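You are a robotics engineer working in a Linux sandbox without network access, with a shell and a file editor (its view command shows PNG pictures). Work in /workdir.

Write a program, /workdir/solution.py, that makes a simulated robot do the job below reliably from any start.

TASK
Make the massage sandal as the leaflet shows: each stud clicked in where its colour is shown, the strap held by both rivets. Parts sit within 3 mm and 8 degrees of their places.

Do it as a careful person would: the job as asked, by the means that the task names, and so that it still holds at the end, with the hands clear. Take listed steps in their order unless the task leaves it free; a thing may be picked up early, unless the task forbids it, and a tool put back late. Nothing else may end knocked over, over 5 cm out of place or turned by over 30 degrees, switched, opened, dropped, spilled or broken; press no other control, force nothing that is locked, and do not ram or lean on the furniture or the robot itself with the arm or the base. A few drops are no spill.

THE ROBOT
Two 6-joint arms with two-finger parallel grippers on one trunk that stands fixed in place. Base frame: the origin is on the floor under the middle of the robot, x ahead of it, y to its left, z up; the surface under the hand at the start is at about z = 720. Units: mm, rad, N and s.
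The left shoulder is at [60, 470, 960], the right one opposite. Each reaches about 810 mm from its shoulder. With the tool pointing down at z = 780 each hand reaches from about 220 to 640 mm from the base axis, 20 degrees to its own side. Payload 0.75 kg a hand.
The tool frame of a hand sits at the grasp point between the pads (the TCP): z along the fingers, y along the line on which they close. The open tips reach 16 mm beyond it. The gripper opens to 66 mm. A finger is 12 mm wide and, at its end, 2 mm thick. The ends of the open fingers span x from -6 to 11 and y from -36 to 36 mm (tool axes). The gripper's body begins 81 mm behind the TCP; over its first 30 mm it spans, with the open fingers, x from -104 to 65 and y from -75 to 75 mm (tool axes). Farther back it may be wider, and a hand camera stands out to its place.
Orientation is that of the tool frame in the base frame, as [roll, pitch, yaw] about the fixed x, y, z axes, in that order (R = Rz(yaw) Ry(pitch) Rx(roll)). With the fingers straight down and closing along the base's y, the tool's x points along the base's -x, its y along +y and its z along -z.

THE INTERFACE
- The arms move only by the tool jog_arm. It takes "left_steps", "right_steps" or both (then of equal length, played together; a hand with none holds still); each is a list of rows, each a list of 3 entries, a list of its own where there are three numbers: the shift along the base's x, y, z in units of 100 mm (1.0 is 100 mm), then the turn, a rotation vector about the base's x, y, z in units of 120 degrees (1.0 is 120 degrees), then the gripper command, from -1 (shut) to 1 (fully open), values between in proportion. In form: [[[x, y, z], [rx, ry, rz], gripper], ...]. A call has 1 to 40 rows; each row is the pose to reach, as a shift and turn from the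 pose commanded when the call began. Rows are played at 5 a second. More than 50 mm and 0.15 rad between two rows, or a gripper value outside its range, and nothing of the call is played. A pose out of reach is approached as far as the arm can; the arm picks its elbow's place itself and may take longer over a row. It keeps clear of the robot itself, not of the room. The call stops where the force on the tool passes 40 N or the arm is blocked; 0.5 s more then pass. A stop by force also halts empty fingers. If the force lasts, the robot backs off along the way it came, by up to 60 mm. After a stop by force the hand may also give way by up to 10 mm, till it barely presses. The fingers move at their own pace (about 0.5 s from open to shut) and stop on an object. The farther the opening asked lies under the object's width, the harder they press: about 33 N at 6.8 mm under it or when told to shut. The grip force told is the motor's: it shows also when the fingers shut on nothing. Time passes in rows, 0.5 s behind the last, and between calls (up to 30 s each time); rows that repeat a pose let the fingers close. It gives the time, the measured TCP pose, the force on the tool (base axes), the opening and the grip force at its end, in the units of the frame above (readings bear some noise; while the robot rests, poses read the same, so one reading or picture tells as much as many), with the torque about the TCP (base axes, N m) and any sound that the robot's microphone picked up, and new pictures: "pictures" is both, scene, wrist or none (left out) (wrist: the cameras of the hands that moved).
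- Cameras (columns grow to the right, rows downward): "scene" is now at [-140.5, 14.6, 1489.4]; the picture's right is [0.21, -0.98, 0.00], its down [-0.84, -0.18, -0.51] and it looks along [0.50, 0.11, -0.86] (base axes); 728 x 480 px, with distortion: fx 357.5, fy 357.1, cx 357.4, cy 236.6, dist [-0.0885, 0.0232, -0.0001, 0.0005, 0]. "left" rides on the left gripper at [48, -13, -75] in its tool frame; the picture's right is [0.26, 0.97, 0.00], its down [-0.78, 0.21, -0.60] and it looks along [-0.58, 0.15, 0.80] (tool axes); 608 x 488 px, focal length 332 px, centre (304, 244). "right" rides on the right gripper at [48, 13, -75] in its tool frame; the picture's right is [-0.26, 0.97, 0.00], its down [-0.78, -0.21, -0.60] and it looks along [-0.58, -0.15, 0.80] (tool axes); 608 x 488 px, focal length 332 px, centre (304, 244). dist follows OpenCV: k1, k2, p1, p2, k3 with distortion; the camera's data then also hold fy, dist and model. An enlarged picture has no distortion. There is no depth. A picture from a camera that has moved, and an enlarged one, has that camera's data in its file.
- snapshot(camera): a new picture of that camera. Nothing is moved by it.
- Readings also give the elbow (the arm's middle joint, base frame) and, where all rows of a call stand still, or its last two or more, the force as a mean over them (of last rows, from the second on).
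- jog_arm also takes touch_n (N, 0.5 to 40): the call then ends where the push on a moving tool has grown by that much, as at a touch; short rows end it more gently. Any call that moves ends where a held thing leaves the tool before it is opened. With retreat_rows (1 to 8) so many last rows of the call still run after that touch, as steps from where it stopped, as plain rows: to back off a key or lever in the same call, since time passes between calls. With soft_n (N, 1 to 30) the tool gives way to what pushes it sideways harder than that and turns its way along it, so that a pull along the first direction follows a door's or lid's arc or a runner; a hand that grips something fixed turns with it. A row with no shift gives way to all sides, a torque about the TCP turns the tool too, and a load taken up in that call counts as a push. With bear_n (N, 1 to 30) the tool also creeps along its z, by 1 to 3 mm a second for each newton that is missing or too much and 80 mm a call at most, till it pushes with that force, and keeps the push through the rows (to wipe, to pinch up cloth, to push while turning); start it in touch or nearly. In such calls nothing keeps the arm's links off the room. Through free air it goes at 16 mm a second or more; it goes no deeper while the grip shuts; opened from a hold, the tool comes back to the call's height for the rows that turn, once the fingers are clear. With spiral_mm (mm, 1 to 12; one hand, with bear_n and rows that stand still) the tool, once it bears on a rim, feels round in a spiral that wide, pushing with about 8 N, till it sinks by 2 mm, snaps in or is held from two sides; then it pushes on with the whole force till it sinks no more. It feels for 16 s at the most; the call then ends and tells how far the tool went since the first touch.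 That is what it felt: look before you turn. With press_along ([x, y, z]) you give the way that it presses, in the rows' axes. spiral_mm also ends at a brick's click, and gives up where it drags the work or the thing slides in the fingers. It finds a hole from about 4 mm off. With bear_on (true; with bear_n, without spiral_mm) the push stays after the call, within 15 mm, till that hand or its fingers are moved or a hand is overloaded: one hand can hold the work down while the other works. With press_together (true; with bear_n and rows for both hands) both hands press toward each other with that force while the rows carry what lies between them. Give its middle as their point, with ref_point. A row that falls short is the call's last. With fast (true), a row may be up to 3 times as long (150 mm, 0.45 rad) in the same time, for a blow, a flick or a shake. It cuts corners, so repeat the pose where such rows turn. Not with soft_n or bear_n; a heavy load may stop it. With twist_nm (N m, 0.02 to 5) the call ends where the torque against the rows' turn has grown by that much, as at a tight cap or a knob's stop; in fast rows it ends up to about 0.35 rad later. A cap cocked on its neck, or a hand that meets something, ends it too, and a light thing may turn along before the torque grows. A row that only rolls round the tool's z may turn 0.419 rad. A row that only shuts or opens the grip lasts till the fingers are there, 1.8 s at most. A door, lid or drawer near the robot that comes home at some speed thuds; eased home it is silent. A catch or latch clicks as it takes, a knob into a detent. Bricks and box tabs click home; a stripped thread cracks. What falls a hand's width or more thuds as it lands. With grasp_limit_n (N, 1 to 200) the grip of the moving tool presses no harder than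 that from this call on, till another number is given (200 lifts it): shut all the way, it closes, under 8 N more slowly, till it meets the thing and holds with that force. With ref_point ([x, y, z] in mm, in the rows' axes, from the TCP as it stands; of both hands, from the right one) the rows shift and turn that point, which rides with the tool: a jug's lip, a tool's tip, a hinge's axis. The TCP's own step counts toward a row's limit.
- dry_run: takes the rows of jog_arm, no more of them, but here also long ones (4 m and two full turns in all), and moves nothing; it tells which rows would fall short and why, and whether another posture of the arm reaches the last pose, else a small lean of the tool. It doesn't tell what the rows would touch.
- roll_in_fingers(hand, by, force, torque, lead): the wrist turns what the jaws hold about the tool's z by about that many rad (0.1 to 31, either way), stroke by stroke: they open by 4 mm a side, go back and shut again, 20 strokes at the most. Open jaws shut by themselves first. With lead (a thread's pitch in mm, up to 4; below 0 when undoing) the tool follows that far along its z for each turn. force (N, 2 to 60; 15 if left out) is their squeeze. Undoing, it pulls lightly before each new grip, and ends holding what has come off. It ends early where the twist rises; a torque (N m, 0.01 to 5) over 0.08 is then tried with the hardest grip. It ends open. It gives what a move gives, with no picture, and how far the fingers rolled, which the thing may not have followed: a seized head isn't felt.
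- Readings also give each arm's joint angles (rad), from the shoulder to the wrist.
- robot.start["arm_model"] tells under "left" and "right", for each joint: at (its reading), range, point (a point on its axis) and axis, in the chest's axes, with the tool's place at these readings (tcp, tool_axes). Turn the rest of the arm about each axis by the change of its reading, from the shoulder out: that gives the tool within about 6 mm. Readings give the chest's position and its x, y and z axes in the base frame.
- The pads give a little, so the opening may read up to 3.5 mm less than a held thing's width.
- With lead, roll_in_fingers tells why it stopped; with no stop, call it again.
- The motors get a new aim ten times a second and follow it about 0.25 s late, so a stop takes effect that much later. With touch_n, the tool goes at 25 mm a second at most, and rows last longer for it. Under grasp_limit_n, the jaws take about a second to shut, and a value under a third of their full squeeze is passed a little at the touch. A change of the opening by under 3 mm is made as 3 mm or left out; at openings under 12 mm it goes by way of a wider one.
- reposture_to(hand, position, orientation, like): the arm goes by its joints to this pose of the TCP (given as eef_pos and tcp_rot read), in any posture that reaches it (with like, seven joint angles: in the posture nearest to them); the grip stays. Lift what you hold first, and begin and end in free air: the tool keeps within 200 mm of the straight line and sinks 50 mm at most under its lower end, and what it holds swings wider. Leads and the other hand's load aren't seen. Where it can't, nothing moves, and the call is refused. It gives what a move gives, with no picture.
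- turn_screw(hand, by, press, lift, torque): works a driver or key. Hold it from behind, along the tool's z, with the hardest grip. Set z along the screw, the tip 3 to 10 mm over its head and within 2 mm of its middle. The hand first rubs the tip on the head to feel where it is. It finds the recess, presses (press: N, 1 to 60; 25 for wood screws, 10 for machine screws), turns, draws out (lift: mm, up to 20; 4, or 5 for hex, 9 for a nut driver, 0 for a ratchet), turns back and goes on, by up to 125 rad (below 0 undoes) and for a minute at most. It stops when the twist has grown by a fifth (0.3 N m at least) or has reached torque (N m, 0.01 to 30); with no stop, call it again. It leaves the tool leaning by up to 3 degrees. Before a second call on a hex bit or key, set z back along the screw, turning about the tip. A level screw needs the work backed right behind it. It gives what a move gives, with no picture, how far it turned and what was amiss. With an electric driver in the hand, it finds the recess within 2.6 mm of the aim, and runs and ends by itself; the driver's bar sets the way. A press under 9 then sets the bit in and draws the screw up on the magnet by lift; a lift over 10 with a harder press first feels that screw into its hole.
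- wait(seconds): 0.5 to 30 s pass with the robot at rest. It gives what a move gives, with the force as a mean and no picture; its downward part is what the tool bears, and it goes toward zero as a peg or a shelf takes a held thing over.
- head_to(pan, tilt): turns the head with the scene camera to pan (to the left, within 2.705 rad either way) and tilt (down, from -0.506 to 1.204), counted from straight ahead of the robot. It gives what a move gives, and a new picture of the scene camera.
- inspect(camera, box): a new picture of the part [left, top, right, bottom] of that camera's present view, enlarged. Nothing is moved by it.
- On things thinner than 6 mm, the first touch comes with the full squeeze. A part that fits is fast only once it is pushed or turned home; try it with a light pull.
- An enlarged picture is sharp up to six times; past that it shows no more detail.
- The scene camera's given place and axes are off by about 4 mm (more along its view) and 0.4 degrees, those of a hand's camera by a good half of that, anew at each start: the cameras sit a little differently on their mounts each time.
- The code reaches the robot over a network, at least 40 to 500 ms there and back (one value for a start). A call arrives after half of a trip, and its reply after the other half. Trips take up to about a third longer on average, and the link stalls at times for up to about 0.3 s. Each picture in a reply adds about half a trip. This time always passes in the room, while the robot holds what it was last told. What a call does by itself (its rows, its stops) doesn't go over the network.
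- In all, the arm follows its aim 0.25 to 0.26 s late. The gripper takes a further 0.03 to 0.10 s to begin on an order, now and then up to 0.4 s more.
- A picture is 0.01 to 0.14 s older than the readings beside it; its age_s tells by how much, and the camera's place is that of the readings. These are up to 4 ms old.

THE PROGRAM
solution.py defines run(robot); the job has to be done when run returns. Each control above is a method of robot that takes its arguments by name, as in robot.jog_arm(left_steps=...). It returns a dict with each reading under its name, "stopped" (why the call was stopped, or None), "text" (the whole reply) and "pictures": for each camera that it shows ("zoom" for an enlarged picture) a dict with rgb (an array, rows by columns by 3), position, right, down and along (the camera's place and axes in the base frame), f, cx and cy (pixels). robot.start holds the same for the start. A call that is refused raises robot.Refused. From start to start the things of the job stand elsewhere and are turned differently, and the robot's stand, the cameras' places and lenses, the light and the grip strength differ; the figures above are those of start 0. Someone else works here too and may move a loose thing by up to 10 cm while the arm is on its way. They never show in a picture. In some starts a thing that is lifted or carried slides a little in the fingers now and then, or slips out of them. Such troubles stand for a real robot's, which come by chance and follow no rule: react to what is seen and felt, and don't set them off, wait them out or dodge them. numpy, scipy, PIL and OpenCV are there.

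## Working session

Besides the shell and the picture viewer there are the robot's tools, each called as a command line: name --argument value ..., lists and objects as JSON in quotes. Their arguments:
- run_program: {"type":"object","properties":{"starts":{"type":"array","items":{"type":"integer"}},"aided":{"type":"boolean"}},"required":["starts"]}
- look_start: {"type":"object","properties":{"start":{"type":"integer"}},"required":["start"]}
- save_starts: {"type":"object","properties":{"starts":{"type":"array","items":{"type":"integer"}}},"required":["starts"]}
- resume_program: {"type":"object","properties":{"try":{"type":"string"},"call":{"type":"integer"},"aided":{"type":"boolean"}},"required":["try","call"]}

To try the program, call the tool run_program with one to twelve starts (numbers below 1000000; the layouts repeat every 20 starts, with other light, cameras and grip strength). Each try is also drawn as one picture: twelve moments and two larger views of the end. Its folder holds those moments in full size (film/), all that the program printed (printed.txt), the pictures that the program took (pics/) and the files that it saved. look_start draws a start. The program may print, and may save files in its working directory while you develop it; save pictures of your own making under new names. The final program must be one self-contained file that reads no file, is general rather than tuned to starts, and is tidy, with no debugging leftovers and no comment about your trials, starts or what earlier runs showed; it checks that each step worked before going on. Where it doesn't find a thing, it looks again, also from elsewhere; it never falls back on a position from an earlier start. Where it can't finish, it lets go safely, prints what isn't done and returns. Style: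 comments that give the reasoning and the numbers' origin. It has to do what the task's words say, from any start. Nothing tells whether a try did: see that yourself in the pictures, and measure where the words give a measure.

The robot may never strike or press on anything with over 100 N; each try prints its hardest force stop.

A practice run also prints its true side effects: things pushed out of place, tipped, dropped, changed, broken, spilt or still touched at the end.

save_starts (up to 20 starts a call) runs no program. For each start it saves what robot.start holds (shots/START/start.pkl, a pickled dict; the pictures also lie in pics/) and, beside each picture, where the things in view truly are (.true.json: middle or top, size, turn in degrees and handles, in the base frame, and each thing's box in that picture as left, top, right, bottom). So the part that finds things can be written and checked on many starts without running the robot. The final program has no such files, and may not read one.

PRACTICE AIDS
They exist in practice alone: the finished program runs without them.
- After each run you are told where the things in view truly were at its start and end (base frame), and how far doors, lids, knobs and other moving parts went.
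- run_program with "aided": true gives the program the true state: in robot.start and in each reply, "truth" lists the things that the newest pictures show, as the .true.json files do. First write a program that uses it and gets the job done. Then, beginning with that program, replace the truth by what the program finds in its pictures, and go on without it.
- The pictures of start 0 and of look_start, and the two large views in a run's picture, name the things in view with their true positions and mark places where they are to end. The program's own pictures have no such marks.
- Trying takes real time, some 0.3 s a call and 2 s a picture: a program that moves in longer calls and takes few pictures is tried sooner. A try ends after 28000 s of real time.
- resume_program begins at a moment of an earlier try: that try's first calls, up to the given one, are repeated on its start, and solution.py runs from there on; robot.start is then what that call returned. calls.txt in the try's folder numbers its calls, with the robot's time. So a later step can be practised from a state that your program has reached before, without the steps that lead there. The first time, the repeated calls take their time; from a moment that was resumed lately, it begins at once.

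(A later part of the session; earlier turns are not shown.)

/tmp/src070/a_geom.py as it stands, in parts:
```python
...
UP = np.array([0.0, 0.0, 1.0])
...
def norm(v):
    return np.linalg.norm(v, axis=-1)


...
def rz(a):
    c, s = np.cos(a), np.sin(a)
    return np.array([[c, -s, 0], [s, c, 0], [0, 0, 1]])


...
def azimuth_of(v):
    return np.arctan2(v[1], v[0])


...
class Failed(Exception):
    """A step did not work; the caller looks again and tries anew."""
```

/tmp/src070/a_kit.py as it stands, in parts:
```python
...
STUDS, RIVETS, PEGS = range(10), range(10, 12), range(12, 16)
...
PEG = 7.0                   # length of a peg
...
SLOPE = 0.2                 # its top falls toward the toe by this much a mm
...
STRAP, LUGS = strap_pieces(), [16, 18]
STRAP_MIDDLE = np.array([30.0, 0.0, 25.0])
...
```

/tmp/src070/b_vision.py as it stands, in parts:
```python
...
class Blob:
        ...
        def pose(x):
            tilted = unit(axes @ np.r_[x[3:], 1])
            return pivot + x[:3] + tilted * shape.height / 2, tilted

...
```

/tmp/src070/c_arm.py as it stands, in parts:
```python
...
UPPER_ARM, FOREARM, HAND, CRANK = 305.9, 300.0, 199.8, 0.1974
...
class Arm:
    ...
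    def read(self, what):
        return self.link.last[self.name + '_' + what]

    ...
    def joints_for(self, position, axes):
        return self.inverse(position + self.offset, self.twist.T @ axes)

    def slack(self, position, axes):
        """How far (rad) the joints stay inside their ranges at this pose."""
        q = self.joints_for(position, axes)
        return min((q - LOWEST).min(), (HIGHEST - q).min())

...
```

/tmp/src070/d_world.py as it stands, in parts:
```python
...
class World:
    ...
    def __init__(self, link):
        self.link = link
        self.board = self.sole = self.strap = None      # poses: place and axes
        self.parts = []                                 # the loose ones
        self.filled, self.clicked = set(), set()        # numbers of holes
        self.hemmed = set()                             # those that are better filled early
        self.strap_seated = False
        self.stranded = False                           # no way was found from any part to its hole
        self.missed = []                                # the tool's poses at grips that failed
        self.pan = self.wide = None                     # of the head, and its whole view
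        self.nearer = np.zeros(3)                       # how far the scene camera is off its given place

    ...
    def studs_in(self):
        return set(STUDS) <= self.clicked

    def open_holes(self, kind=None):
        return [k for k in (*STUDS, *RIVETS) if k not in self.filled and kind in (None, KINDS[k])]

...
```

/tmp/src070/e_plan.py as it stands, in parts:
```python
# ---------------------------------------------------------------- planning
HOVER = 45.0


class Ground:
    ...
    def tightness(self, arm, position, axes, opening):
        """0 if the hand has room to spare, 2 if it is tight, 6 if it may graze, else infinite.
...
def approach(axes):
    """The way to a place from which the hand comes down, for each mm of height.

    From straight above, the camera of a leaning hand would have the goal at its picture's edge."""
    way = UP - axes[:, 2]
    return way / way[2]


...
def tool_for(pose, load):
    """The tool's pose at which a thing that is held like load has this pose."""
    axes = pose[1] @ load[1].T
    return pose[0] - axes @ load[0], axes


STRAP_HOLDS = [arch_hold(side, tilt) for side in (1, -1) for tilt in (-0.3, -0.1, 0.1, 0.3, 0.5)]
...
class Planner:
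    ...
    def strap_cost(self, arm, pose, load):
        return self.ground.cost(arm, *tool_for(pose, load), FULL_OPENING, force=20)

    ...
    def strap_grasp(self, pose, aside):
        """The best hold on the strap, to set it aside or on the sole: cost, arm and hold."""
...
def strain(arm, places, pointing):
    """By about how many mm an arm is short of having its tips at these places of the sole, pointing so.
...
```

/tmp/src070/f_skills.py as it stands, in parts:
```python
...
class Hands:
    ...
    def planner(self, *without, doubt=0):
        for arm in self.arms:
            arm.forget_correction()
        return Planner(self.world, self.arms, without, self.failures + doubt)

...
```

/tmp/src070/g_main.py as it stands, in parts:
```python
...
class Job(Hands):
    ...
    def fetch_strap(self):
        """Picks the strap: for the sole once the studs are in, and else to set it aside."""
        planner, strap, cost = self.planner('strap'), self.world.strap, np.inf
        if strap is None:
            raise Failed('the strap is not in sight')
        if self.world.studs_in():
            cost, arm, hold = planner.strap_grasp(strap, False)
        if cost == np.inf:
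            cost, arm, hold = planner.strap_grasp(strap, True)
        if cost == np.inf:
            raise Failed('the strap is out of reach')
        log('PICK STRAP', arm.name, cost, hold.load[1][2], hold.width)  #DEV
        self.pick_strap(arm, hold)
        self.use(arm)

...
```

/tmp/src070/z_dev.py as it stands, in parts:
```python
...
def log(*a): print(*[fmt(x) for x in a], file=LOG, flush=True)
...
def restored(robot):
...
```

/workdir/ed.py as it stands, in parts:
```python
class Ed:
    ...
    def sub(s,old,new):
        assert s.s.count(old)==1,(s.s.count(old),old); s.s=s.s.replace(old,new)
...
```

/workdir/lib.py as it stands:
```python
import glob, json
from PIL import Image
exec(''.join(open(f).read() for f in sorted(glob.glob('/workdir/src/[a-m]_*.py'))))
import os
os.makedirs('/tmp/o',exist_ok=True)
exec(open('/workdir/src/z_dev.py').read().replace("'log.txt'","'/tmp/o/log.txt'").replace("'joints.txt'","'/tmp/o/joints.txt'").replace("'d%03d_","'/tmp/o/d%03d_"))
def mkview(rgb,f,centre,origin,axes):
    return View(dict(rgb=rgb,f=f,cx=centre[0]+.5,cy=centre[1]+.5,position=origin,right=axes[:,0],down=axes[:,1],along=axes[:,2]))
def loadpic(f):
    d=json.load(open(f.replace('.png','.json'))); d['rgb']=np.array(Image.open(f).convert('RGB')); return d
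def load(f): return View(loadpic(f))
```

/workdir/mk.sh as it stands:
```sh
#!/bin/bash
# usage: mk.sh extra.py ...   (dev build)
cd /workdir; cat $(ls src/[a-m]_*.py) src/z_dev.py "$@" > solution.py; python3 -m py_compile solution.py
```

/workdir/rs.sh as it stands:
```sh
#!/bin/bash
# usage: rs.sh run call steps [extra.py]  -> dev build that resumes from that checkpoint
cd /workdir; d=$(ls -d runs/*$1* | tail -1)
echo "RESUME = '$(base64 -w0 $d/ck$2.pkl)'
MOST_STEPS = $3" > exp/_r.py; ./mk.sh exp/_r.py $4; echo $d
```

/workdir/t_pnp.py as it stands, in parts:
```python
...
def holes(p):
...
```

```bash
cd /workdir && sed -n '/def strap_cost/,/def pressing/p' src/e_plan.py; sed -n '/^def sole_cost/,$p' src/e_plan.py; sed -n '/def tow/,$p' src/f_skills.py
```

```text
    def strap_cost(self, arm, pose, load):
        return self.ground.cost(arm, *tool_for(pose, load), FULL_OPENING, force=20)

    def strap_aside(self, arm, load):
        """The best place to set the strap down out of the way, and take it from later: cost and pose."""
        world, best = self.world, (np.inf, None)
        if 'aside' not in self.known:
            # The table beside the board's ends is bare. It ends 35 mm before the board does.
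            spots = world.on_board(box((-65, -25, 15, 60), (-500, -450, -400, 400, 450, 500), (TABLE,)))
            if world.studs_in() or self.ground.doubt > 1:       # on the board it can pass from arm to arm
                spots = np.r_[spots, world.on_board(box(range(-85, 90, 34), range(-135, 140, 30), (BOARD,)))]
            things = np.array([part.middle for part in world.parts] + [world.sole[0]])
            # From 15 degrees it falls onto its pegs. One that is upside down gets only as far as its edge.
            stances = [(extra, ry(pitch), -min(piece.at(0, ry(pitch))[:, 2].min() for piece in STRAP))
                       for extra, pitch in ((0, 0), (4, 0.25), (4, -0.25), (15, np.pi / 2))]
            self.known['aside'] = sorted((
                (extra + 6 * np.exp(-norm(things - spot) / 90).sum() + 0.003 * norm(spot - world.sole[0]),
                 (spot + UP * lift - rz(yaw) @ axes @ STRAP_MIDDLE * (1, 1, 0), rz(yaw) @ axes))
                for spot in spots if self.ground.gap(spot + CIRCLE * 45).min() > -1
                for yaw in AZIMUTHS[::2] for extra, axes, lift in stances), key=lambda option: option[0])
        for cost, pose in self.known['aside']:
            if cost < best[0]:
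                cost += self.strap_cost(arm, pose, load)
            if cost < best[0] and world.studs_in() and pose[1][2, 2] > 0.5:
                cost += min(self.strap_grasp(pose, False)[0], 20)
            best = cheapest([best, (cost, pose)])
        return best

    def strap_grasp(self, pose, aside):
        """The best hold on the strap, to set it aside or on the sole: cost, arm and hold."""
        best = (np.inf, None, None)
        for hold, arm in itertools.product(STRAP_HOLDS + RESCUE_HOLDS * aside, self.arms):
            cost = hold.cost + self.strap_cost(arm, pose, hold.load)
            if cost < best[0]:
                cost += self.strap_aside(arm, hold.load)[0] if aside else self.strap_cost(arm, self.world.sole, hold.load)
            best = cheapest([best, (cost, arm, hold)])
        return best

    def pressing(self, top):
def sole_cost(world, arms, places, yaws):
    """How badly the sole would lie at each of these poses."""
    holes = places[:, None] + np.exp(1j * yaws)[:, None] * (HOLES[:, 0] + 1j * HOLES[:, 1])
    near, far = np.sort([np.abs(holes - complex(*arm.shoulder[:2])) for arm in arms], 0)
    local = (holes - complex(*world.board[0][:2])) * np.exp(-1j * azimuth_of(world.board[1][:, 0]))
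    # A part needs about 38 mm to the sole, here taken as 190 mm between two half circles, to be gripped.
    parts = np.array([complex(*part.middle[:2]) for part in world.parts if part.level < SOLE])
    parts = (parts - places[:, None]) * np.exp(-1j * yaws)[:, None]
    cost = (np.maximum(48 + 38 - np.abs(parts - np.clip(parts.real, -100, 90)), 0) ** 2).sum(1) / 15 ** 2
    # The arch leaves room for a hand with a rivet only on the heel's side, up to 40 degrees
    # outward and 20 inward. The hand leans by 50 or 40 degrees, as it does to pick the rivet.
    for k in world.open_holes('brass'):
        cost += np.min([strain(arm, holes[:, k], np.c_[np.sin(tilt) * np.c_[np.cos(way), np.sin(way)], 0 * way - np.cos(tilt)])
                        for arm in arms for tilt, skew in ((0.87, 0.7), (0.87, 0.2), (0.87, -0.35), (0.7, 0.35), (0.7, -0.35))
                        for way in [yaws - skew * np.sign(HOLES[k, 1])]], 0) / 2
    # If no part can pass from arm to arm, a hole for it has to come to the arm that reaches it.
    for part in world.parts if world.stranded else ():
        shoulder = min((arm.shoulder for arm in arms), key=lambda shoulder: norm(shoulder - part.middle))
        own = np.abs(holes[:, world.open_holes(part.kind)] - complex(*shoulder[:2]))
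        cost += np.maximum(own.min(1, initial=900) - 570, 0) / 10 * (part.kind != 'brass' or world.studs_in())
    # Pointing down, a hand reaches 585 mm from its shoulder; tilted, it reaches about 700.
    return (cost + (np.maximum(near - 530, 0) ** 2).mean(1) / 30 ** 2
            + np.maximum(near.max(1) - 585, 0) ** 2 / 25 ** 2 + (np.maximum(far - 620, 0) ** 2).mean(1) / 70 ** 2
            + (np.maximum(np.abs(local.real) - BOARD_HALF[0] + 15, 0) ** 2).max(1) / 12 ** 2)


def plan_tow(world, arms, k, grasp, heights, guess=(0, 0, 0)):
    """As many pulls as guessed, on the stud in hole k, that bring the sole to a better pose: gain and pulls.

    Random pulls are played through with the trailer's law; the best breed the next round."""
    random = np.random.default_rng(k)
    blocked = cv2.distanceTransform((heights > BOARD + 3).astype(np.uint8), cv2.DIST_L2, 3)
    free = cv2.distanceTransform((heights <= BOARD + 3).astype(np.uint8), cv2.DIST_L2, 3)
    trouble = np.maximum(14 - (free - blocked) * Chart.cell, 0) ** 2 / 100
    lever = complex(*HOLES[k, :2])
    edge = np.r_[SOLE_EDGE, (SOLE_EDGE + np.roll(SOLE_EDGE, 1, 0)) / 2] @ [1, 1j, 0] - lever

    def outcome(pulls, gyration):
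        pin = np.full(len(pulls), complex(*world.on_sole(HOLES[k])[:2]))
        yaw, worst = np.full(len(pulls), azimuth_of(world.sole[1][:, 0])), 0
        for step in np.repeat(pulls.T / 4, 4, 0):
            yaw, pin = trail(yaw, lever, step, gyration), pin + step
            rim = pin[:, None] + edge * np.exp(1j * yaw)[:, None]
            worst = np.maximum(worst, trouble[Chart.index(np.dstack([rim.real, rim.imag]))].max(1)
                               + strain(grasp.arm, pin, grasp.axes[:, 2]) ** 2 / 20)
        return sole_cost(world, arms, pin - lever * np.exp(1j * yaw), yaw) + 2 * worst + 0.003 * np.abs(pulls).sum(1)

    best = np.outer((1, 0), guess).astype(complex)
    for scatter, count in ((70, 900), (30, 400), (14, 300), (6, 200)):
        noise = random.normal(0, scatter, (count, len(guess), 2)) @ [1, 1j]
        pulls = np.r_[best, best[random.integers(len(best), size=count)] + noise * (random.random(noise.shape) < 0.7)]
        costs = np.mean([outcome(pulls, gyration) for gyration in GYRATION], 0)
        best = pulls[np.argsort(costs)[:12]]
    return outcome(np.zeros((1, 3), complex), GYRATION[0])[0] - costs.min(), best[0]
    def tow(self, k, grasp, pulls):
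        """Draws the sole along by the stud in hole k, and looks after each pull how it has followed."""
        world, arm = self.world, grasp.arm
        self.grip(world.seated_part(k), grasp, self.planner(k))
        heights, level, clicks, blind = world.heights(['sole']), arm.pose()[0][2], self.link.clicks, 0
        for _ in range(8):
            pulls = [pull for pull in pulls if abs(pull) > 4]
            if not pulls:
                break
            pull = pulls[0] * min(1, 70 / abs(pulls[0]))
            arm.line(np.r_[arm.pose()[0][:2] + (pull.real, pull.imag), level - 1], pace=8)
            state(arm, 'pulled %s' % np.round(pulls))  #DEV
            pin, yaw = np.r_[arm.held()[0][:2], SOLE], azimuth_of(world.sole[1][:, 0])
            for step in [complex(*(pin - world.on_sole(HOLES[k]))[:2]) / 4] * 4:
                yaw = trail(yaw, complex(*HOLES[k, :2]), step, np.mean(GYRATION))
            try:
                world.fit_sole(HOLES[k], pin, (yaw, yaw - 0.2, yaw + 0.2), 4, 2)
            except Failed:      # the arm hides the sole; its law has to do, but not twice
                world.sole, blind = (pin - rz(yaw) @ HOLES[k], rz(yaw)), blind + 1
            log('    towed', np.degrees([yaw, azimuth_of(world.sole[1][:, 0])]), blind)  #DEV
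            guess = [pull for pull in [pulls[0] - pull] + pulls[1:] if abs(pull) > 4]
            gain, pulls = plan_tow(world, self.arms, k, grasp, heights, guess or [0])
            if gain < 0.5 or blind > 1:
                break
        if arm.pose()[0][2] > level + 2:        # it has lifted this end of the sole
            arm.bear(2, 1.2)
        arm.let_go(4)
        if self.link.clicks < clicks:
            world.clicked.discard(k)
        arm.rise(45)

    # -------------------------------------------------------- the strap
    def sight_strap(self, arm, pose, first):
        """The strap's pose as the hand's camera sees it."""
        view = arm.look_at(pose[0] + pose[1] @ STRAP_MIDDLE, 190 if first else 140)
        spread = np.array((9, 9, 9, 0.08, 0.08, 0.1) if first else (3, 3, 3, 0.06, 0.04, 0.04))
        # The search settles in the wrong place now and then, so it begins from several poses.
        pivot = pose[0] + pose[1] @ (np.mean(BAND), 0, 25)
        poses = [shifted(pose, pivot, spread * x) for x in np.r_[np.zeros((1, 6)), np.eye(6)[2:4], -np.eye(6)[2:4]] * 0.6]
        if first:       # the scene camera may have taken front for back
            poses += [shifted(p, pivot, np.array([0, 0, 0, 0, 0, np.pi])) for p in poses]
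        seen, score = max((match_stitches(view, p, spread, arm.fingers()) for p in poses), key=lambda m: m[1])
        dump('strap %.0f' % score, view, arm.fingers())  #DEV
        log('    strap', score, seen[0] + seen[1] @ STRAP_MIDDLE - pose[0] - pose[1] @ STRAP_MIDDLE, np.degrees(turn_vector(pose[1].T @ seen[1])))  #DEV
        if score < 5:
            raise Failed('the strap is not where it was')
        return seen

    def sight_outline(self, arm, pose, first):
        """The same, more roughly, from a side where no stitches show."""
        view, seen = arm.look(), pose
        for reaches in ((9, 7, 5), (4, 3, 2), (2, 1))[not first:]:
            seen, shown, good = trace([view], STRAP, seen, seen[0] + seen[1] @ STRAP_MIDDLE, (5, 5, 5, 0.05, 0.05, 0.05),
                                      arm.fingers(), reaches)
        dump('outline', view, arm.fingers())  #DEV
        log('    outline', shown.sum(), good.sum(), seen[0] + seen[1] @ STRAP_MIDDLE - pose[0] - pose[1] @ STRAP_MIDDLE, np.degrees(turn_vector(pose[1].T @ seen[1])))  #DEV
        return seen if good.sum() > 0.25 * shown.sum() else pose

    def pick_strap(self, arm, hold):
        world, planner = self.world, self.planner('strap')
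        sight = self.sight_strap if hold.width > 30 else self.sight_outline
        arm.opening = min(hold.width + 26, FULL_OPENING)
        position, axes = tool_for(world.strap, hold.load)
        self.travel(arm, position - axes[:, 2] * 55, axes, planner)
        for distance in (22, 0, None):
            seen = sight(arm, world.strap, distance == 22)
            middle = world.strap[0] + world.strap[1] @ STRAP_MIDDLE
            arm.correct(seen[0] + seen[1] @ STRAP_MIDDLE, middle)
            flipped = seen[1][:, 0] @ world.strap[1][:, 0] < 0
            world.strap = middle - seen[1] @ STRAP_MIDDLE, seen[1]
            if flipped:
                raise Failed('the strap stands the other way round')
            position, axes = tool_for(world.strap, hold.load)
            if distance is not None:
                arm.bring(np.zeros(3), position - axes[:, 2] * distance, axes, 4 if distance else 2, pace=15)
        arm.set_held(world.strap)
        arm.shut()
        state(arm, 'shut')  #DEV
        if abs(arm.width - hold.width) > 6:
            raise Failed('the fingers missed the strap')
        arm.kind, arm.tries = 'strap', 0
        arm.rise(25)
        arm.set_held(sight(arm, arm.held(), False))
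        log('    load', arm.load[0] - hold.load[0], np.degrees(turn_vector(hold.load[1].T @ arm.load[1])))  #DEV
        if hold.width > 30 and arm.load[0][2] > hold.load[0][2] + 7:
            self.release_strap(arm)
            raise Failed('the strap slid in the fingers')

    def put_strap(self, arm, pose):
        """Stands the strap on the table."""
        position, axes = tool_for(pose, arm.load)
        self.travel(arm, position + UP * 40, axes, self.planner('strap'))
        arm.bring(np.zeros(3), position + UP * 10, axes, 3, pace=15)
        self.release_strap(arm)

    def release_strap(self, arm):
        arm.bear(3, 2.4)
        state(arm, 'stood')  #DEV
        self.world.strap = arm.held()
        arm.let_go(8)
        arm.line(arm.place_of(-UP * 20), pace=15)       # else a finger could catch under the arch
        arm.rise(40)

    def seat_strap(self, arm):
        """Sets the strap's four pegs into their holes."""
        world, planner = self.world, self.planner('strap')
        middle = HOLES[PEGS].mean(0)

        def tips():
            position, axes = arm.held()
            return position + (HOLES[PEGS] - UP * PEG) @ axes.T - world.on_sole(HOLES[PEGS])

        def goal(height):
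            """The middle between the pegs in the tool frame, its place at this height, and the tool's axes."""
            return (arm.load[0] + arm.load[1] @ (middle - UP * PEG), world.on_sole(middle) + UP * height,
                    tool_for(world.sole, arm.load)[1])

        def sight():
            arm.set_held(self.sight_strap(arm, arm.held(), False))
            self.sight_sole(arm, middle, False)
            log('    tips', tips())  #DEV

        self.come_over_sole(arm, middle, *tool_for(world.sole, arm.load), planner)
        for _ in range(4):
            arm.bring(*goal(15), 3, pace=10)
            sight()
            arm.bring(*goal(9), 4, pace=10)
            arm.ease(*goal(5))
            sight()
            for height in (3, 2.3, 1.6):
                arm.ease(*goal(height))
                if norm(tips()[:, :2]).max() < 0.7:
                    break
            arm.ease(*goal(-2))
            state(arm, 'stroke %s' % np.round(tips()[:, 2], 1))  #DEV
            arm.bear(4, 1.6)
            state(arm, 'bear %s' % np.round(tips()[:, 2], 1))  #DEV
            if tips()[:, 2].mean() > -3:
                arm.feel(3)
                state(arm, 'felt %s' % np.round(tips()[:, 2], 1))  #DEV
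            sight()
            if tips()[:, 2].max() < -2.5:
                break
        else:
            raise Failed('the pegs of the strap do not go into their holes')
        arm.kind = None
        arm.press(18)
        arm.let_go(8)
        world.strap = world.sole
        arm.rise(50)
```

```bash
cd /workdir && sed -n '/^def strain/,/^def sole_cost/p' src/e_plan.py; sed -n '/^def match_stitches/,/^$/p;/^def ridges/,/^$/p' src/b_vision.py; sed -n '/^def ridges/,$p' src/b_vision.py | head -90; sed -n '/^--- step at call 74 /,/^--- step at call 151/p' runs/070_start5002/log.txt | grep -E "^ +d[0-9]+ strap|^ +strap -?[0-9]"; python3 m.py runs/070_start5002 3 0.8 $(sed -n '/^--- step at call 74 /,/^--- step at call 151/p' runs/070_start5002/log.txt | grep -B1 -E "^    strap -?[0-9]" | grep -oE "d[0-9]+" | tr -d d | head -3)
```

```text
def strain(arm, places, pointing):
    """By about how many mm an arm is short of having its tips at these places of the sole, pointing so.

    It counts the reach, the wrist's range, and the plinth, from which the tips of a leaning hand keep 150 mm."""
    line = np.c_[places.real, places.imag, np.full(len(places), SOLE + 5)] - pointing * (HAND + TIP[2]) - arm.shoulder
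    reach = norm(line)[:, None]
    rise = UP - line * line[:, 2:] / reach ** 2
    forearm = line / 2 - rise / norm(rise)[:, None] * np.sqrt(np.maximum(FOREARM ** 2 - reach ** 2 / 4, 0))
    bend = np.arccos((forearm * pointing).sum(1) / norm(forearm))
    return np.max([0 * bend, reach[:, 0] - 588, 200 * (LOWEST[4] + 0.05 - bend), 200 * (bend + 0.05 - HIGHEST[4]),
                   PLINTH_FRONT + 30 + 160 * np.maximum(pointing[..., 0], 0) - places.real], 0)


def sole_cost(world, arms, places, yaws):
def ridges(view, scale):
    """A mask of bright lines that are under 2 mm wide and stand out from the camera's grain."""
    light = cv2.GaussianBlur(view.rgb[..., :2].mean(2), (0, 0), 0.6) + 10
    kernel = cv2.getStructuringElement(cv2.MORPH_ELLIPSE, (2 * int(1.1 * scale) + 3,) * 2)
    ridge = np.log(light / cv2.morphologyEx(light, cv2.MORPH_OPEN, kernel))
    grain = cv2.medianBlur(np.uint8(np.minimum(ridge, 1) * 255), 31) / 255
    return ((ridge > np.maximum(0.2, 3.5 * grain)) & (ridge > 0.62 * cv2.dilate(ridge, kernel))).astype(np.uint8)

def match_stitches(view, pose, spread, hidden):
    """The strap's pose from a rough one, and by how much the stitches found outweigh those missed.

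def ridges(view, scale):
    """A mask of bright lines that are under 2 mm wide and stand out from the camera's grain."""
    light = cv2.GaussianBlur(view.rgb[..., :2].mean(2), (0, 0), 0.6) + 10
    kernel = cv2.getStructuringElement(cv2.MORPH_ELLIPSE, (2 * int(1.1 * scale) + 3,) * 2)
    ridge = np.log(light / cv2.morphologyEx(light, cv2.MORPH_OPEN, kernel))
    grain = cv2.medianBlur(np.uint8(np.minimum(ridge, 1) * 255), 31) / 255
    return ((ridge > np.maximum(0.2, 3.5 * grain)) & (ridge > 0.62 * cv2.dilate(ridge, kernel))).astype(np.uint8)


def facing(view, pose):
    """Which stitches face the camera."""
    sight = (view.origin - pose[0]) @ pose[1] - STITCHES
    outward = np.cross(np.gradient(STITCHES, axis=1), (1, 0, -SLOPE))
    return ((sight * outward).sum(2) > 0.3 * norm(sight) * norm(outward)).ravel()


def find_stitches(view, scale):
    """The middles of small ridges that are warmer in colour than what is round them."""
    _, labels, stats, middles = cv2.connectedComponentsWithStats(ridges(view, scale))
    warmth = np.log((view.rgb[..., 0] + 10) / (view.rgb[..., 2] + 10))
    warm = np.bincount(labels.ravel(), (warmth - cv2.GaussianBlur(warmth, (0, 0), 1.5 * scale)).ravel()) > 0
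    return middles[warm & (stats[:, 4] > 0.2 * scale ** 2) & (stats[:, 4] < 11 * scale ** 2)]


def match_stitches(view, pose, spread, hidden):
    """The strap's pose from a rough one, and by how much the stitches found outweigh those missed.

    It first lays the seams over the stitches. A fit that is some stitches off along
    the seams looks nearly as good, so these are all tried."""
    spread, pivot = np.asarray(spread, float), pose[0] + pose[1] @ STRAP_MIDDLE
    scale, covers = view.scale(pivot), [Hull(view, points) for points in hidden]
    spots, marks = find_stitches(view, scale), STITCHES.reshape(-1, 3)
    along = np.gradient(STITCHES, axis=1).reshape(-1, 3)
    if len(spots) < 8:
        return pose, 0

    def project(x, points=marks):
        position, axes = shifted(pose, pivot, x)
        return view.project(position + points @ axes.T)

    def distances(x):
        """From each spot to each stitch that should show, in mm; and these stitches' numbers."""
        pixels = project(x)
        clear = facing(view, shifted(pose, pivot, x)) & view.inside(pixels, 4)
        for cover in covers:
            clear &= cover.outside(pixels) > 2 * scale
        return norm(spots[:, None] - pixels[clear]) / scale, np.flatnonzero(clear)

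    def fit(x, reach, slide=None):
        d, numbers = distances(x)
        near = d.min(1, initial=np.inf) < reach
        if near.sum() < 8:
            return x
        found, numbers = spots[near], numbers[d.argmin(1)[near]]
        if slide is None:
            across = (project(x, marks + along) - project(x))[numbers, ::-1] * [1, -1]
            across /= norm(across)[:, None] * reach * scale / 4
            return solve(lambda x: ((project(x)[numbers] - found) * across).sum(1), x, spread, 4)[0]
        numbers = numbers // 40 * 40 + np.clip(numbers % 40 + slide, 0, 39)
        return solve(lambda x: (project(x)[numbers] - found).ravel() / (0.12 * scale), x, spread, 6)[0]

    def score(x):
        misses = distances(x)[0].min(0)
        return (1.5 * np.exp(-0.5 * (misses / 0.3) ** 2) - 0.5).sum()

    # Every pair of a spot and a stitch votes for a shift of the picture.
    votes = (spots[:, None] - project(np.zeros(6))[distances(np.zeros(6))[1]]).reshape(-1, 2) / scale
    reach = int(3.5 * spread[:3].max())
    tally = np.histogram2d(*votes.T, 2 * reach + 1, [(-reach - 0.5, reach + 0.5)] * 2)[0]
    shift = np.array(np.unravel_index(cv2.GaussianBlur(tally, (0, 0), 1.5).argmax(), tally.shape)) - reach
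    x = np.r_[view.axes[:, :2] @ shift @ pose[1], 0, 0, 0]
    for reach in (6, 4, 2.5, 2):
        x = fit(x, reach)
    x = max((fit(fit(fit(x, 2, slide), 1.2, 0), 0.7, 0) for slide in range(-4, 5)), key=score)
    view.traced = {**getattr(view, 'traced', {}), 1: (project(x)[distances(x)[1]], distances(x)[0].min(0) < 0.4)}  #DEV
    return shifted(pose, pivot, x), score(x)
    d32 strap 1.63
    d36 strap 3
    strap 2.97 [3.7, 7.6, 1.7] [3.4, 0.0, -1.0]
    d37 strap 1.63
    d44 strap 1.59
    d48 strap 3
    strap 3.22 [4.2, 7.5, 1.5] [3.5, -1.1, -1.6]
    d49 strap 1.59
    d53 strap 24
    strap 23.84 [5.8, 3.6, -0.1] [5.5, -1.4, -2.2]
    d54 strap 31
    strap 31.41 [-1.36, -1.47, 1.08] [-0.34, 0.21, -0.28]
    d55 strap 30
    strap 29.51 [-1.3, -0.59, 0.34] [-0.18, 0.05, -0.19]
    d56 strap 25
    strap 25.06 [0.1, -0.35, 0.89] [0.12, 0.04, 0.22]
3 runs/070_start5002
```

View /workdir/v/a.png

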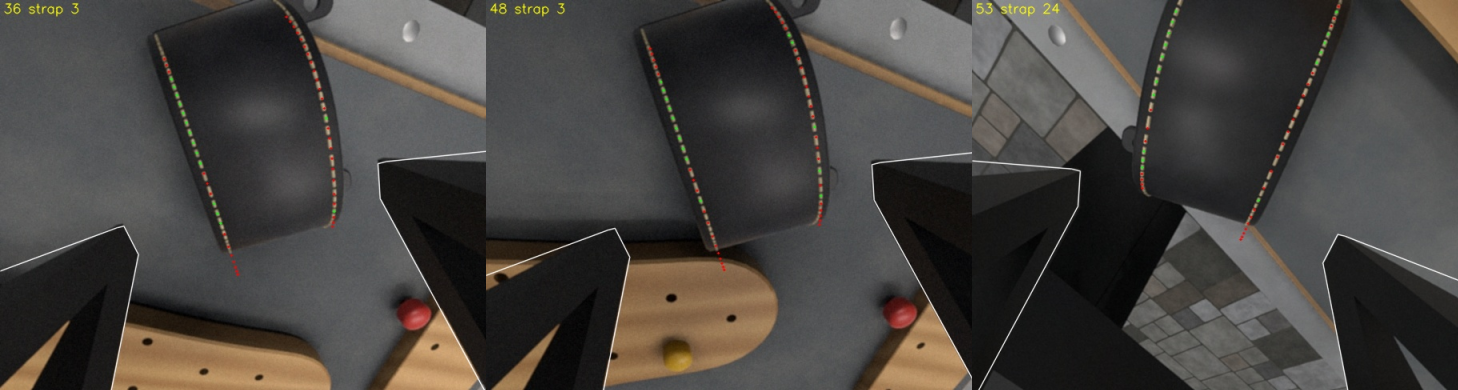

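```bash
cd /workdir && python3 - <<'EOF'
import glob,re
for f in sorted(glob.glob('runs/0[567][0345]_*/log.txt')):
    out=[]
    for l in open(f):
        if l.startswith('PICK STRAP'): out.append([l[11]])
        m=re.match(r'    strap (-?[\d.]+) \[',l)
        if m and out: out[-1].append(str(int(float(m[1]))))
    if out: print(f[5:18],' | '.join(' '.join(o[:8]) for o in out[:4]))
EOF
sed -n '/^# Strap frame/,$p' src/a_kit.py
```

```text
053_start100/ l 11 16 15 13 | l 19 20 22 21 22 23 23
053_start101/ l 30 32 33 27 | l -7 | l 24 21 19 22 20 18 20
053_start102/ l 17 14 17 18 | l 14 17 13 18 | r 14 23 24 21 20 22 20
053_start103/ r 15 22 21 23 | r 19 29 26 24 24 24 24
053_start104/ l 26 32 33 23 | l 18 20 23 22 | r 17 20 20 22 20 21 20
053_start105/ r 12 19 23 22 | r 12 15 19 20 24 23 26
053_start106/ r 14 19 22 20 | r 13 18 19 22 20 21 22
053_start107/ r 23 20 20 21 | r 15 25 19 25 19 20 18
053_start108/ r 23 35 32 28 | r 20 30 35 28 25 24 24
053_start109/ r 19 23 26 24 | r 7 13 18 20 20 20 20
053_start110/ l 19 21 19 21 | l 15 19 21 22 17 17 16
053_start114/ l 18 16 16 16 | l 17 15 15 18 | r 14 18 17 19 20 20 23
065_start2015 r 19 28 31 25 | r 7 17 19 20 22 22 21
065_start3012 l 18 14 18 15 | l 28 36 35 28 | r 12 15 15 19 23 22 20
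065_start3020 l 12 15 12 17 | l 22 23 24 23 24 23 23
065_start3036 r 10 14 16 17 | r 8 18 15 19 17 17 20
065_start3050 l 8 20 19 21 | l 26 33 36 30 31 30 29
065_start3058 l 20 34 30 26 30 27 29
065_start3088 r 25 33 33 32 | r 22 35 34 34 27 29 27
065_start3103 r 12 13 16 19 | r 18 24 26 24 23 20 26
065_start3111 r 25 33 33 28 | r 29 25 24 24 23 21 22
065_start3174 r 16 19 19 21 22 21 20
065_start3177 r 12 17 18 21 | r 7 15 17 21 21 23 20
065_start3185 r 12 16 18 19 | r 12 12 18 19 22 21 23
070_start5000 l 11 14 13 17 | l 21 20 21 23 23 23 22
070_start5001 l 28 28 29 23 | l 14 19 19 21 15 19 19
070_start5002 r 2 | r 3 | l 23 31 29 25 | l 14 18 20 20
070_start5003 r 6 15 16 20 | r 14 17 18 21 19 20 20
070_start5004 l 27 28 32 23 | l 20 19 19 21 | r 9 11 13 17 19 20 17
070_start5005 r 15 17 21 22 | r 18 16 16 20 23 22 23
070_start5006 r 15 19 21 22 | r 19 19 27 26 27 26 24
070_start5007 r 13 12 19 18 | r 23 20 20 24 17 18 20
070_start5009 r 13 15 18 20 | r 7 18 16 21 20 20 21
070_start5010 l 19 19 18 22 | l 20 20 20 22 18 19 18
070_start5013 r 22 24 25 23 | r 22 17 23 22 21 19 20
070_start5019 l 22 31 31 24 | l 13 14 16 18 | r 17 20 16 18 26 23 24
# Strap frame: the sole's, when the strap sits in its place. It is an arch on two flat
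# feet. Each foot has two pegs below and ends toward the heel in a lug with a hole.
FOOT, FOOT_HALF = 4.0, 6.7  # thickness and half width of a foot
PEG = 7.0                   # length of a peg
BAND = (10.0, 59.0)         # u of the arch's edges
SLOPE = 0.2                 # its top falls toward the toe by this much a mm


def arch(u, angles, depth=0.0):
    """Points across the arch, at this depth under its stitches."""
    side, rise = np.sign(np.cos(angles)) * np.abs(np.cos(angles)) ** 0.8, np.abs(np.sin(angles)) ** 0.8
    return np.c_[np.full(len(angles), u), (45.45 - depth) * side, 3.7 + (57.2 - SLOPE * u - depth) * rise]


def strap_pieces():
    edges = np.array([arch(u, np.linspace(0, np.pi, 17), depth) for u in BAND for depth in (0.5, 3.5)])
    band = [edges[:, k:k + 2].reshape(-1, 3) for k in range(16)]
    feet = [np.concatenate([middle + CIRCLE[::3] * FOOT_HALF for middle in box(us, (v,), (0, FOOT - 0.4))])
            for v in (39, -39) for us in ((-8, 4), (4, 52.5))]
    pegs = [HOLES[k] + np.r_[CIRCLE[::3] * 3, CIRCLE[::3] * 2.6 - UP * PEG] for k in PEGS]
    return [Piece(points, 'dark') for points in band + feet + pegs]


STRAP, LUGS = strap_pieces(), [16, 18]
STRAP_MIDDLE = np.array([30.0, 0.0, 25.0])
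# Each of its two seams has 40 stitches; a stitch spans 0.8 of one of the arch's 44 sections.
STITCHES = np.array([sum(arch(u, (np.arange(2, 42) + end) * np.pi / 44) for end in (0.1, 0.9)) / 2 for u in (13.5, 55.4)])


def pieces_of(kind):
    return [] if kind is None else STRAP if kind == 'strap' else SHAPES[kind].pieces
```

```bash
cd /workdir && cat > /tmp/e4.py <<'EOF'
from ed import Ed
with Ed('src/e_plan.py') as e:
    e.sub("""            self.known['aside'] = sorted((
                (extra + 6 * np.exp(-norm(things - spot) / 90).sum() + 0.003 * norm(spot - world.sole[0]),
                 (spot + UP * lift - rz(yaw) @ axes @ STRAP_MIDDLE * (1, 1, 0), rz(yaw) @ axes))
""", """            self.known['aside'] = sorted((
                (extra + 6 * np.exp(-norm(things - spot) / 90).sum() + 0.003 * norm(spot - world.sole[0]), spot[2], yaw,
                 (spot + UP * lift - rz(yaw) @ axes @ STRAP_MIDDLE * (1, 1, 0), rz(yaw) @ axes))
""")
    e.sub("""        for cost, pose in self.known['aside']:""", """        for cost, level, yaw, pose in self.known['aside']:""")
    e.sub("""                cost += min(self.strap_grasp(pose, False)[0], 20)""",
          """                cost += min(self.strap_grasp((np.r_[pose[0][:2], level + PEG], rz(yaw)), False)[0], DEAD_END)""")
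    e.sub("HOVER = 45.0\n", "HOVER = 45.0\nDEAD_END = 20.0     # the cost of a place from which the strap cannot be set on the sole\n")
    e.sub("""    # If no part can pass from arm to arm, a hole for it has to come to the arm that reaches it.
    for part in world.parts if world.stranded else ():
        shoulder = min((arm.shoulder for arm in arms), key=lambda shoulder: norm(shoulder - part.middle))
        own = np.abs(holes[:, world.open_holes(part.kind)] - complex(*shoulder[:2]))
        cost += np.maximum(own.min(1, initial=900) - 570, 0) / 10 * (part.kind != 'brass' or world.studs_in())
""", """    # If a thing cannot pass from arm to arm, its place has to come to the arm that reaches it.
    for part in world.parts if world.stranded else ():
        own = np.abs(holes[:, world.open_holes(part.kind)] - complex(*nearer_arm(arms, part.middle).shoulder[:2]))
        cost += np.maximum(own.min(1, initial=900) - 570, 0) / 10 * (part.kind != 'brass' or world.strap_seated)
    if world.stranded and world.studs_in() and world.strap is not None and not world.strap_seated:
        pointing = -np.c_[SLOPE * np.cos(yaws), SLOPE * np.sin(yaws), 1 + 0 * yaws] / np.hypot(SLOPE, 1)
        cost += strain(nearer_arm(arms, world.strap[0]), holes[:, PEGS].mean(1), pointing) / 4
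""")
    e.sub("""def sole_cost(world, arms, places, yaws):""", """def nearer_arm(arms, place):
    return min(arms, key=lambda arm: norm(arm.shoulder - place))


def sole_cost(world, arms, places, yaws):""")
with Ed('src/d_world.py') as e:
    e.sub("# no way was found from any part to its hole", "# no way was found to bring the next thing to its place")
with Ed('src/f_skills.py') as e:
    e.sub("        if score < 5:\n", "        if score < (0.5 if first else 5):       # from afar, many stitches run into one another\n")
with Ed('src/g_main.py') as e:
    e.sub("""        planner, strap, cost = self.planner('strap'), self.world.strap, np.inf
        if strap is None:
            raise Failed('the strap is not in sight')
        if self.world.studs_in():
            cost, arm, hold = planner.strap_grasp(strap, False)
        if cost == np.inf:
            cost, arm, hold = planner.strap_grasp(strap, True)
        if cost == np.inf:
            raise Failed('the strap is out of reach')
""", """        world, planner, cost = self.world, self.planner('strap'), np.inf
        if world.strap is None:
            raise Failed('the strap is not in sight')
        if world.studs_in():
            cost, arm, hold = planner.strap_grasp(world.strap, False)
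        if cost == np.inf:
            cost, arm, hold = planner.strap_grasp(world.strap, True)
        if cost == np.inf:
            raise Failed('the strap is out of reach')
        if cost > DEAD_END and world.studs_in() and not world.stranded:
            world.stranded = True
            raise Failed('the arm that reaches the strap does not reach its place')
""")
EOF
PYTHONPATH=. python3 /tmp/e4.py; ./rs.sh 070_start5002 776 9
```

```text
runs/070_start5002
```

resume_program --try "070_start5002" --call 776 --aided true

```text
start 5002: the program ran to its end; ended at 1862 s after 240 calls; force stops 0; side effects: none; picture: runs/071_start5002/film.png
truly, at the start (base frame, mm): wooden sandal sole middle [471.0, 10.0, 742.0], turned -91.0 degrees; black sandal strap middle [308.0, 48.0, 763.0], turned -58.0 degrees; large red massage stud middle [397.0, 186.0, 741.0], turned -123.0 degrees; medium yellow massage stud middle [336.0, 274.0, 738.0], turned -139.0 degrees; small blue massage stud middle [415.0, -199.0, 746.0], turned -91.0 degrees; large red massage stud middle [508.0, -199.0, 741.0], turned 17.0 degrees; medium yellow massage stud middle [472.0, 220.0, 746.0], turned -91.0 degrees; medium yellow massage stud middle [563.0, -219.0, 730.0], turned 25.0 degrees; large red massage stud middle [538.0, 252.0, 741.0], turned -135.0 degrees; medium yellow massage stud middle [404.0, -288.0, 738.0], turned -125.0 degrees; small blue massage stud middle [435.0, 317.0, 736.0], turned -63.0 degrees; brass rivet middle [365.0, -198.0, 743.0], turned -91.0 degrees; brass rivet middle [334.0, -216.0, 736.0], turned 134.0 degrees; grey work board middle [409.0, 11.0, 732.0], turned -91.0 degrees; pale blue toothbrush middle [715.0, 291.0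, 727.0], turned 95.0 degrees
truly, at the end (base frame, mm): wooden sandal sole middle [401.0, -48.0, 742.0], turned -53.0 degrees; black sandal strap middle [414.0, -69.0, 780.0], turned -53.0 degrees; large red massage stud middle [388.0, -4.0, 756.0], turned 117.0 degrees; medium yellow massage stud middle [359.0, -28.0, 756.0], turned -103.0 degrees; small blue massage stud middle [339.0, 3.0, 755.0], turned 162.0 degrees; large red massage stud middle [470.0, -100.0, 756.0], turned 47.0 degrees; medium yellow massage stud middle [368.0, 25.0, 756.0], turned 173.0 degrees; small blue massage stud middle [474.0, -135.0, 755.0], turned -73.0 degrees; medium yellow massage stud middle [422.0, -78.0, 756.0], turned 17.0 degrees; large red massage stud middle [335.0, 40.0, 756.0], turned -168.0 degrees; medium yellow massage stud middle [435.0, -123.0, 756.0], turned -93.0 degrees; small blue massage stud middle [397.0, -48.0, 755.0], turned -179.0 degrees; brass rivet middle [366.0, -69.0, 756.0], turned 102.0 degrees; brass rivet middle [428.0, -22.0, 756.0], turned -151.0 degrees
Done: ten studs and both rivets have clicked in.
```

```bash
cd /workdir && python3 sm.py 071 | cut -c1-900; grep -E "^--- step|^PICK|^LAY|^sole cost|^tow|^strap |FAILED" runs/071*/log.txt | cut -c1-170 | head -50
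```

```text
== runs/071_start5002
@776 strap l lay | @802 strap r | @848 r br(359,-197,745) a30 SET11 silent try1 | @902 PRESSED 11 True 0 ([366.0, -69.0, 756.0], 102.0, 0) | @925 r br(327,-215,736) a110 w5.56 lay | @952 r br(325,-137,736) a50 SET10 try1 | @1009 END []
--- step at call 776 t 1430.4 cpu 1.08
strap [466.9, 498.7, 751.5] [-0.1, 0.3, 62.5] ([472.0, 497.0, 753.0], 63.0, 0)
sole cost [0.85]
PICK STRAP left 10.5 [-0.19, 0.3, -0.94] 49.0
LAY strap 9.88 [454.1, 85.9, 737.0] [0.2, 0.29, -0.94] [0.0, 0.0, 1.0]
--- step at call 802 t 1495.0 cpu 21.03
strap [449.8, 61.9, 762.5] [-1.4, 1.3, -88.3] ([455.0, 61.0, 763.0], -89.0, 0)
sole cost [0.85]
PICK STRAP right 5.55 [-0.19, 0.3, -0.94] 49.0
--- step at call 848 t 1568.9 cpu 26.67
sole cost [0.87]
PICK right brass [359.6, -197.9, 745.0] [-0.0, -0.0, -1.0] tool [-0.25, 0.43, -0.87] angle 30.0 width 12 25
--- step at call 902 t 1656.0 cpu 30.99
--- step at call 925 t 1697.5 cpu 32.56
sole cost [0.88]
PICK right brass [327.7, -215.5, 736.0] [-0.71, 0.71, -0.0] tool [0.24, -0.24, -0.94] angle 110.0 width 5.56 15.56
LAY brass 8.96 [333.1, -150.6, 748.4] [0.5, -0.87, -0.0] [-0.17, 0.29, -0.94]
--- step at call 952 t 1757.6 cpu 36.2
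sole cost [0.88]
PICK right brass [325.3, -137.8, 736.0] [0.52, -0.86, 0.0] tool [0.33, -0.55, -0.77] angle 50.0 width 12 25
--- step at call 1009 t 1849.2 cpu 38.66
```

```bash
cd /workdir && ./rs.sh 070_start5002 776 5 && sed -i 's/if world.studs_in() or self.ground.doubt > 1: /if False: /' solution.py && grep -c "if False: " solution.py
```

```text
runs/070_start5002
1
```

resume_program --try "070_start5002" --call 776 --aided true

```text
start 5002: the program ran to its end; ended at 1657 s after 114 calls; force stops 0; side effects: none; picture: runs/072_start5002/film.png
truly, at the start (base frame, mm): wooden sandal sole middle [471.0, 10.0, 742.0], turned -91.0 degrees; black sandal strap middle [308.0, 48.0, 763.0], turned -58.0 degrees; large red massage stud middle [397.0, 186.0, 741.0], turned -123.0 degrees; medium yellow massage stud middle [336.0, 274.0, 738.0], turned -139.0 degrees; small blue massage stud middle [415.0, -199.0, 746.0], turned -91.0 degrees; large red massage stud middle [508.0, -199.0, 741.0], turned 17.0 degrees; medium yellow massage stud middle [472.0, 220.0, 746.0], turned -91.0 degrees; medium yellow massage stud middle [563.0, -219.0, 730.0], turned 25.0 degrees; large red massage stud middle [538.0, 252.0, 741.0], turned -135.0 degrees; medium yellow massage stud middle [404.0, -288.0, 738.0], turned -125.0 degrees; small blue massage stud middle [435.0, 317.0, 736.0], turned -63.0 degrees; brass rivet middle [365.0, -198.0, 743.0], turned -91.0 degrees; brass rivet middle [334.0, -216.0, 736.0], turned 134.0 degrees; grey work board middle [409.0, 11.0, 732.0], turned -91.0 degrees; pale blue toothbrush middle [715.0, 291.0, 727.0], turned 95.0 degrees
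truly, at the end (base frame, mm): wooden sandal sole middle [344.0, 45.0, 742.0], turned -57.0 degrees; black sandal strap middle [349.0, 395.0, 758.0], turned -150.0 degrees; large red massage stud middle [334.0, 90.0, 756.0], turned 113.0 degrees; medium yellow massage stud middle [304.0, 68.0, 756.0], turned -104.0 degrees; small blue massage stud middle [286.0, 100.0, 755.0], turned 158.0 degrees; large red massage stud middle [410.0, -11.0, 756.0], turned 43.0 degrees; medium yellow massage stud middle [317.0, 121.0, 756.0], turned 169.0 degrees; medium yellow massage stud middle [363.0, 13.0, 756.0], turned 13.0 degrees; large red massage stud middle [284.0, 138.0, 756.0], turned -172.0 degrees; medium yellow massage stud middle [374.0, -32.0, 756.0], turned -97.0 degrees; brass rivet middle [333.0, -217.0, 736.0], turned -134.0 degrees; horsehair polish brush middle [600.0, -680.0, 738.0], turned -78.0 degrees
Did not work: the arm that reaches the strap does not reach its place
Not done: 2 brass part(s) not clicked in; the strap is not on the sole
```

```bash
cd /workdir && python3 sm.py 072 | cut -c1-900; grep -E "^--- step|^PICK|^LAY|^sole cost|^tow|^strap |FAILED" runs/072*/log.txt | cut -c1-170 | head -50
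```

```text
== runs/072_start5002
@776 FAILED the arm that reaches the strap does not reach its place | @785 tow++ | @812 strap l lay | (x2) | @864 strap l lay END ['2 brass part(s) not clicked in', 'the strap is not on the sole']
--- step at call 776 t 1430.4 cpu 0.41
strap [466.9, 498.7, 751.5] [-0.0, 0.3, 62.6] ([472.0, 497.0, 753.0], 63.0, 0)
sole cost [0.85]
FAILED the arm that reaches the strap does not reach its place
--- step at call 785 t 1440.2 cpu 11.49
strap [467.0, 498.7, 751.5] [0.0, 0.4, 62.6] ([472.0, 497.0, 753.0], 63.0, 0)
sole cost [27.8]
tow? () [(27.2, 'left', 0), (24.2, 'right', 0), (27.0, 'left', 1), (26.9, 'right', 1), (27.2, 'left', 2), (27.2, 'right', 2), (26.8, 'left', 3), (26.5, 'right', 3), (25.3
--- step at call 812 t 1493.1 cpu 16.53
strap [466.3, 497.5, 753.1] [1.5, 1.7, 63.0] ([472.0, 497.0, 753.0], 63.0, 0)
sole cost [0.27]
PICK STRAP left 21.3 [0.61, 0.0, -0.8] 13.4
LAY strap 16.22 [321.9, 400.1, 779.2] [-0.74, -0.35, 0.58] [0.87, 0.5, 0.0]
--- step at call 839 t 1556.0 cpu 31.84
strap [348.8, 406.0, 755.3] [-25.7, 87.1, 25.8] ([353.0, 404.0, 758.0], -147.0, 90)
sole cost [0.27]
PICK STRAP left 21.22 [0.61, 0.0, -0.8] 13.4
LAY strap 16.22 [318.4, 412.5, 779.2] [-0.79, -0.04, 0.61] [1.0, 0.0, 0.0]
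--- step at call 864 t 1604.6 cpu 43.63
strap [343.5, 401.9, 755.3] [-3.1, 89.7, 3.6] ([348.0, 401.0, 758.0], -175.0, 90)
sole cost [0.27]
PICK STRAP left 21.22 [0.61, 0.0, -0.8] 13.4
LAY strap 16.22 [321.9, 400.1, 779.2] [-0.74, -0.42, 0.52] [0.87, 0.5, 0.0]
```

```bash
cd /workdir && ls runs/072*/ck*; cat > t_ck.py <<'EOF'
exec(open('/workdir/lib.py').read())
import base64,sys
def job_at(path):
    global RESUME
    RESUME=base64.b64encode(open(path,'rb').read())
    class R: start={}
    return restored(R())
EOF
python3 - <<'EOF'
exec(open('/workdir/t_ck.py').read())
j=job_at(glob.glob('/workdir/runs/072*/ck812.pkl')[0]); w=j.world; p=j.planner('strap'); a=j.arms[0]
print(w.sole[0], np.degrees(azimuth_of(w.sole[1][:,0])), a.offset)
for h in STRAP_HOLDS:
    P,A=tool_for(w.sole,h.load)
    print(P.round(), A[:,2].round(2), a.joints_for(P,A).round(2), round(a.slack(P,A),2), round(a.slack(P+approach(A)*HOVER,A),2), p.ground.tightness(a,P,A,66), p.strap_cost(a,w.sole,h.load), round(norm(P+a.offset-HAND*A[:,2]-a.shoulder)))
EOF
```

```text
runs/072_start5002/ck776.pkl
runs/072_start5002/ck785.pkl
runs/072_start5002/ck812.pkl
runs/072_start5002/ck839.pkl
runs/072_start5002/ck864.pkl
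[337.84060678  42.86700282 754.        ] -56.78745077848089 [ 5.61900067 -4.80946026  0.89286569]
[359.  16. 806.] [-0.35 -0.01 -0.94] [0.88 1.11 0.61 0.28 1.64 1.48] 0.06 -0.13 0 inf 593
[359.  16. 807.] [-0.19  0.11 -0.98] [0.95 1.09 0.62 0.09 1.63 1.54] 0.07 -0.12 0 inf 592
[359.  15. 807.] [-0.02  0.22 -0.98] [ 1.02  1.09  0.62 -0.09  1.63  1.59] 0.07 -0.11 0 inf 592
[359.  15. 808.] [ 0.14  0.32 -0.94] [ 1.09  1.11  0.62 -0.28  1.64  1.65] 0.06 -0.13 0 inf 593
[359.  15. 808.] [ 0.31  0.41 -0.86] [ 1.15  1.14  0.6  -0.47  1.67  1.69] 0.03 -0.16 0 inf 594
[354.  12. 806.] [ 0.14  0.32 -0.94] [ 1.1   1.11  0.61 -0.28  1.64 -1.48] 0.06 -0.13 0 inf 593
[354.  12. 807.] [-0.02  0.22 -0.98] [ 1.03  1.09  0.62 -0.09  1.63 -1.54] 0.07 -0.11 0 inf 592
[354.  12. 807.] [-0.19  0.11 -0.98] [ 0.96  1.09  0.62  0.09  1.63 -1.59] 0.07 -0.11 0 inf 592
[355.  12. 808.] [-0.35 -0.01 -0.94] [ 0.89  1.11  0.61  0.28  1.64 -1.65] 0.06 -0.13 0 inf 593
[355.  12. 808.] [-0.5  -0.12 -0.86] [ 0.83  1.14  0.6   0.46  1.67 -1.7 ] 0.03 -0.16 0 inf 594
```

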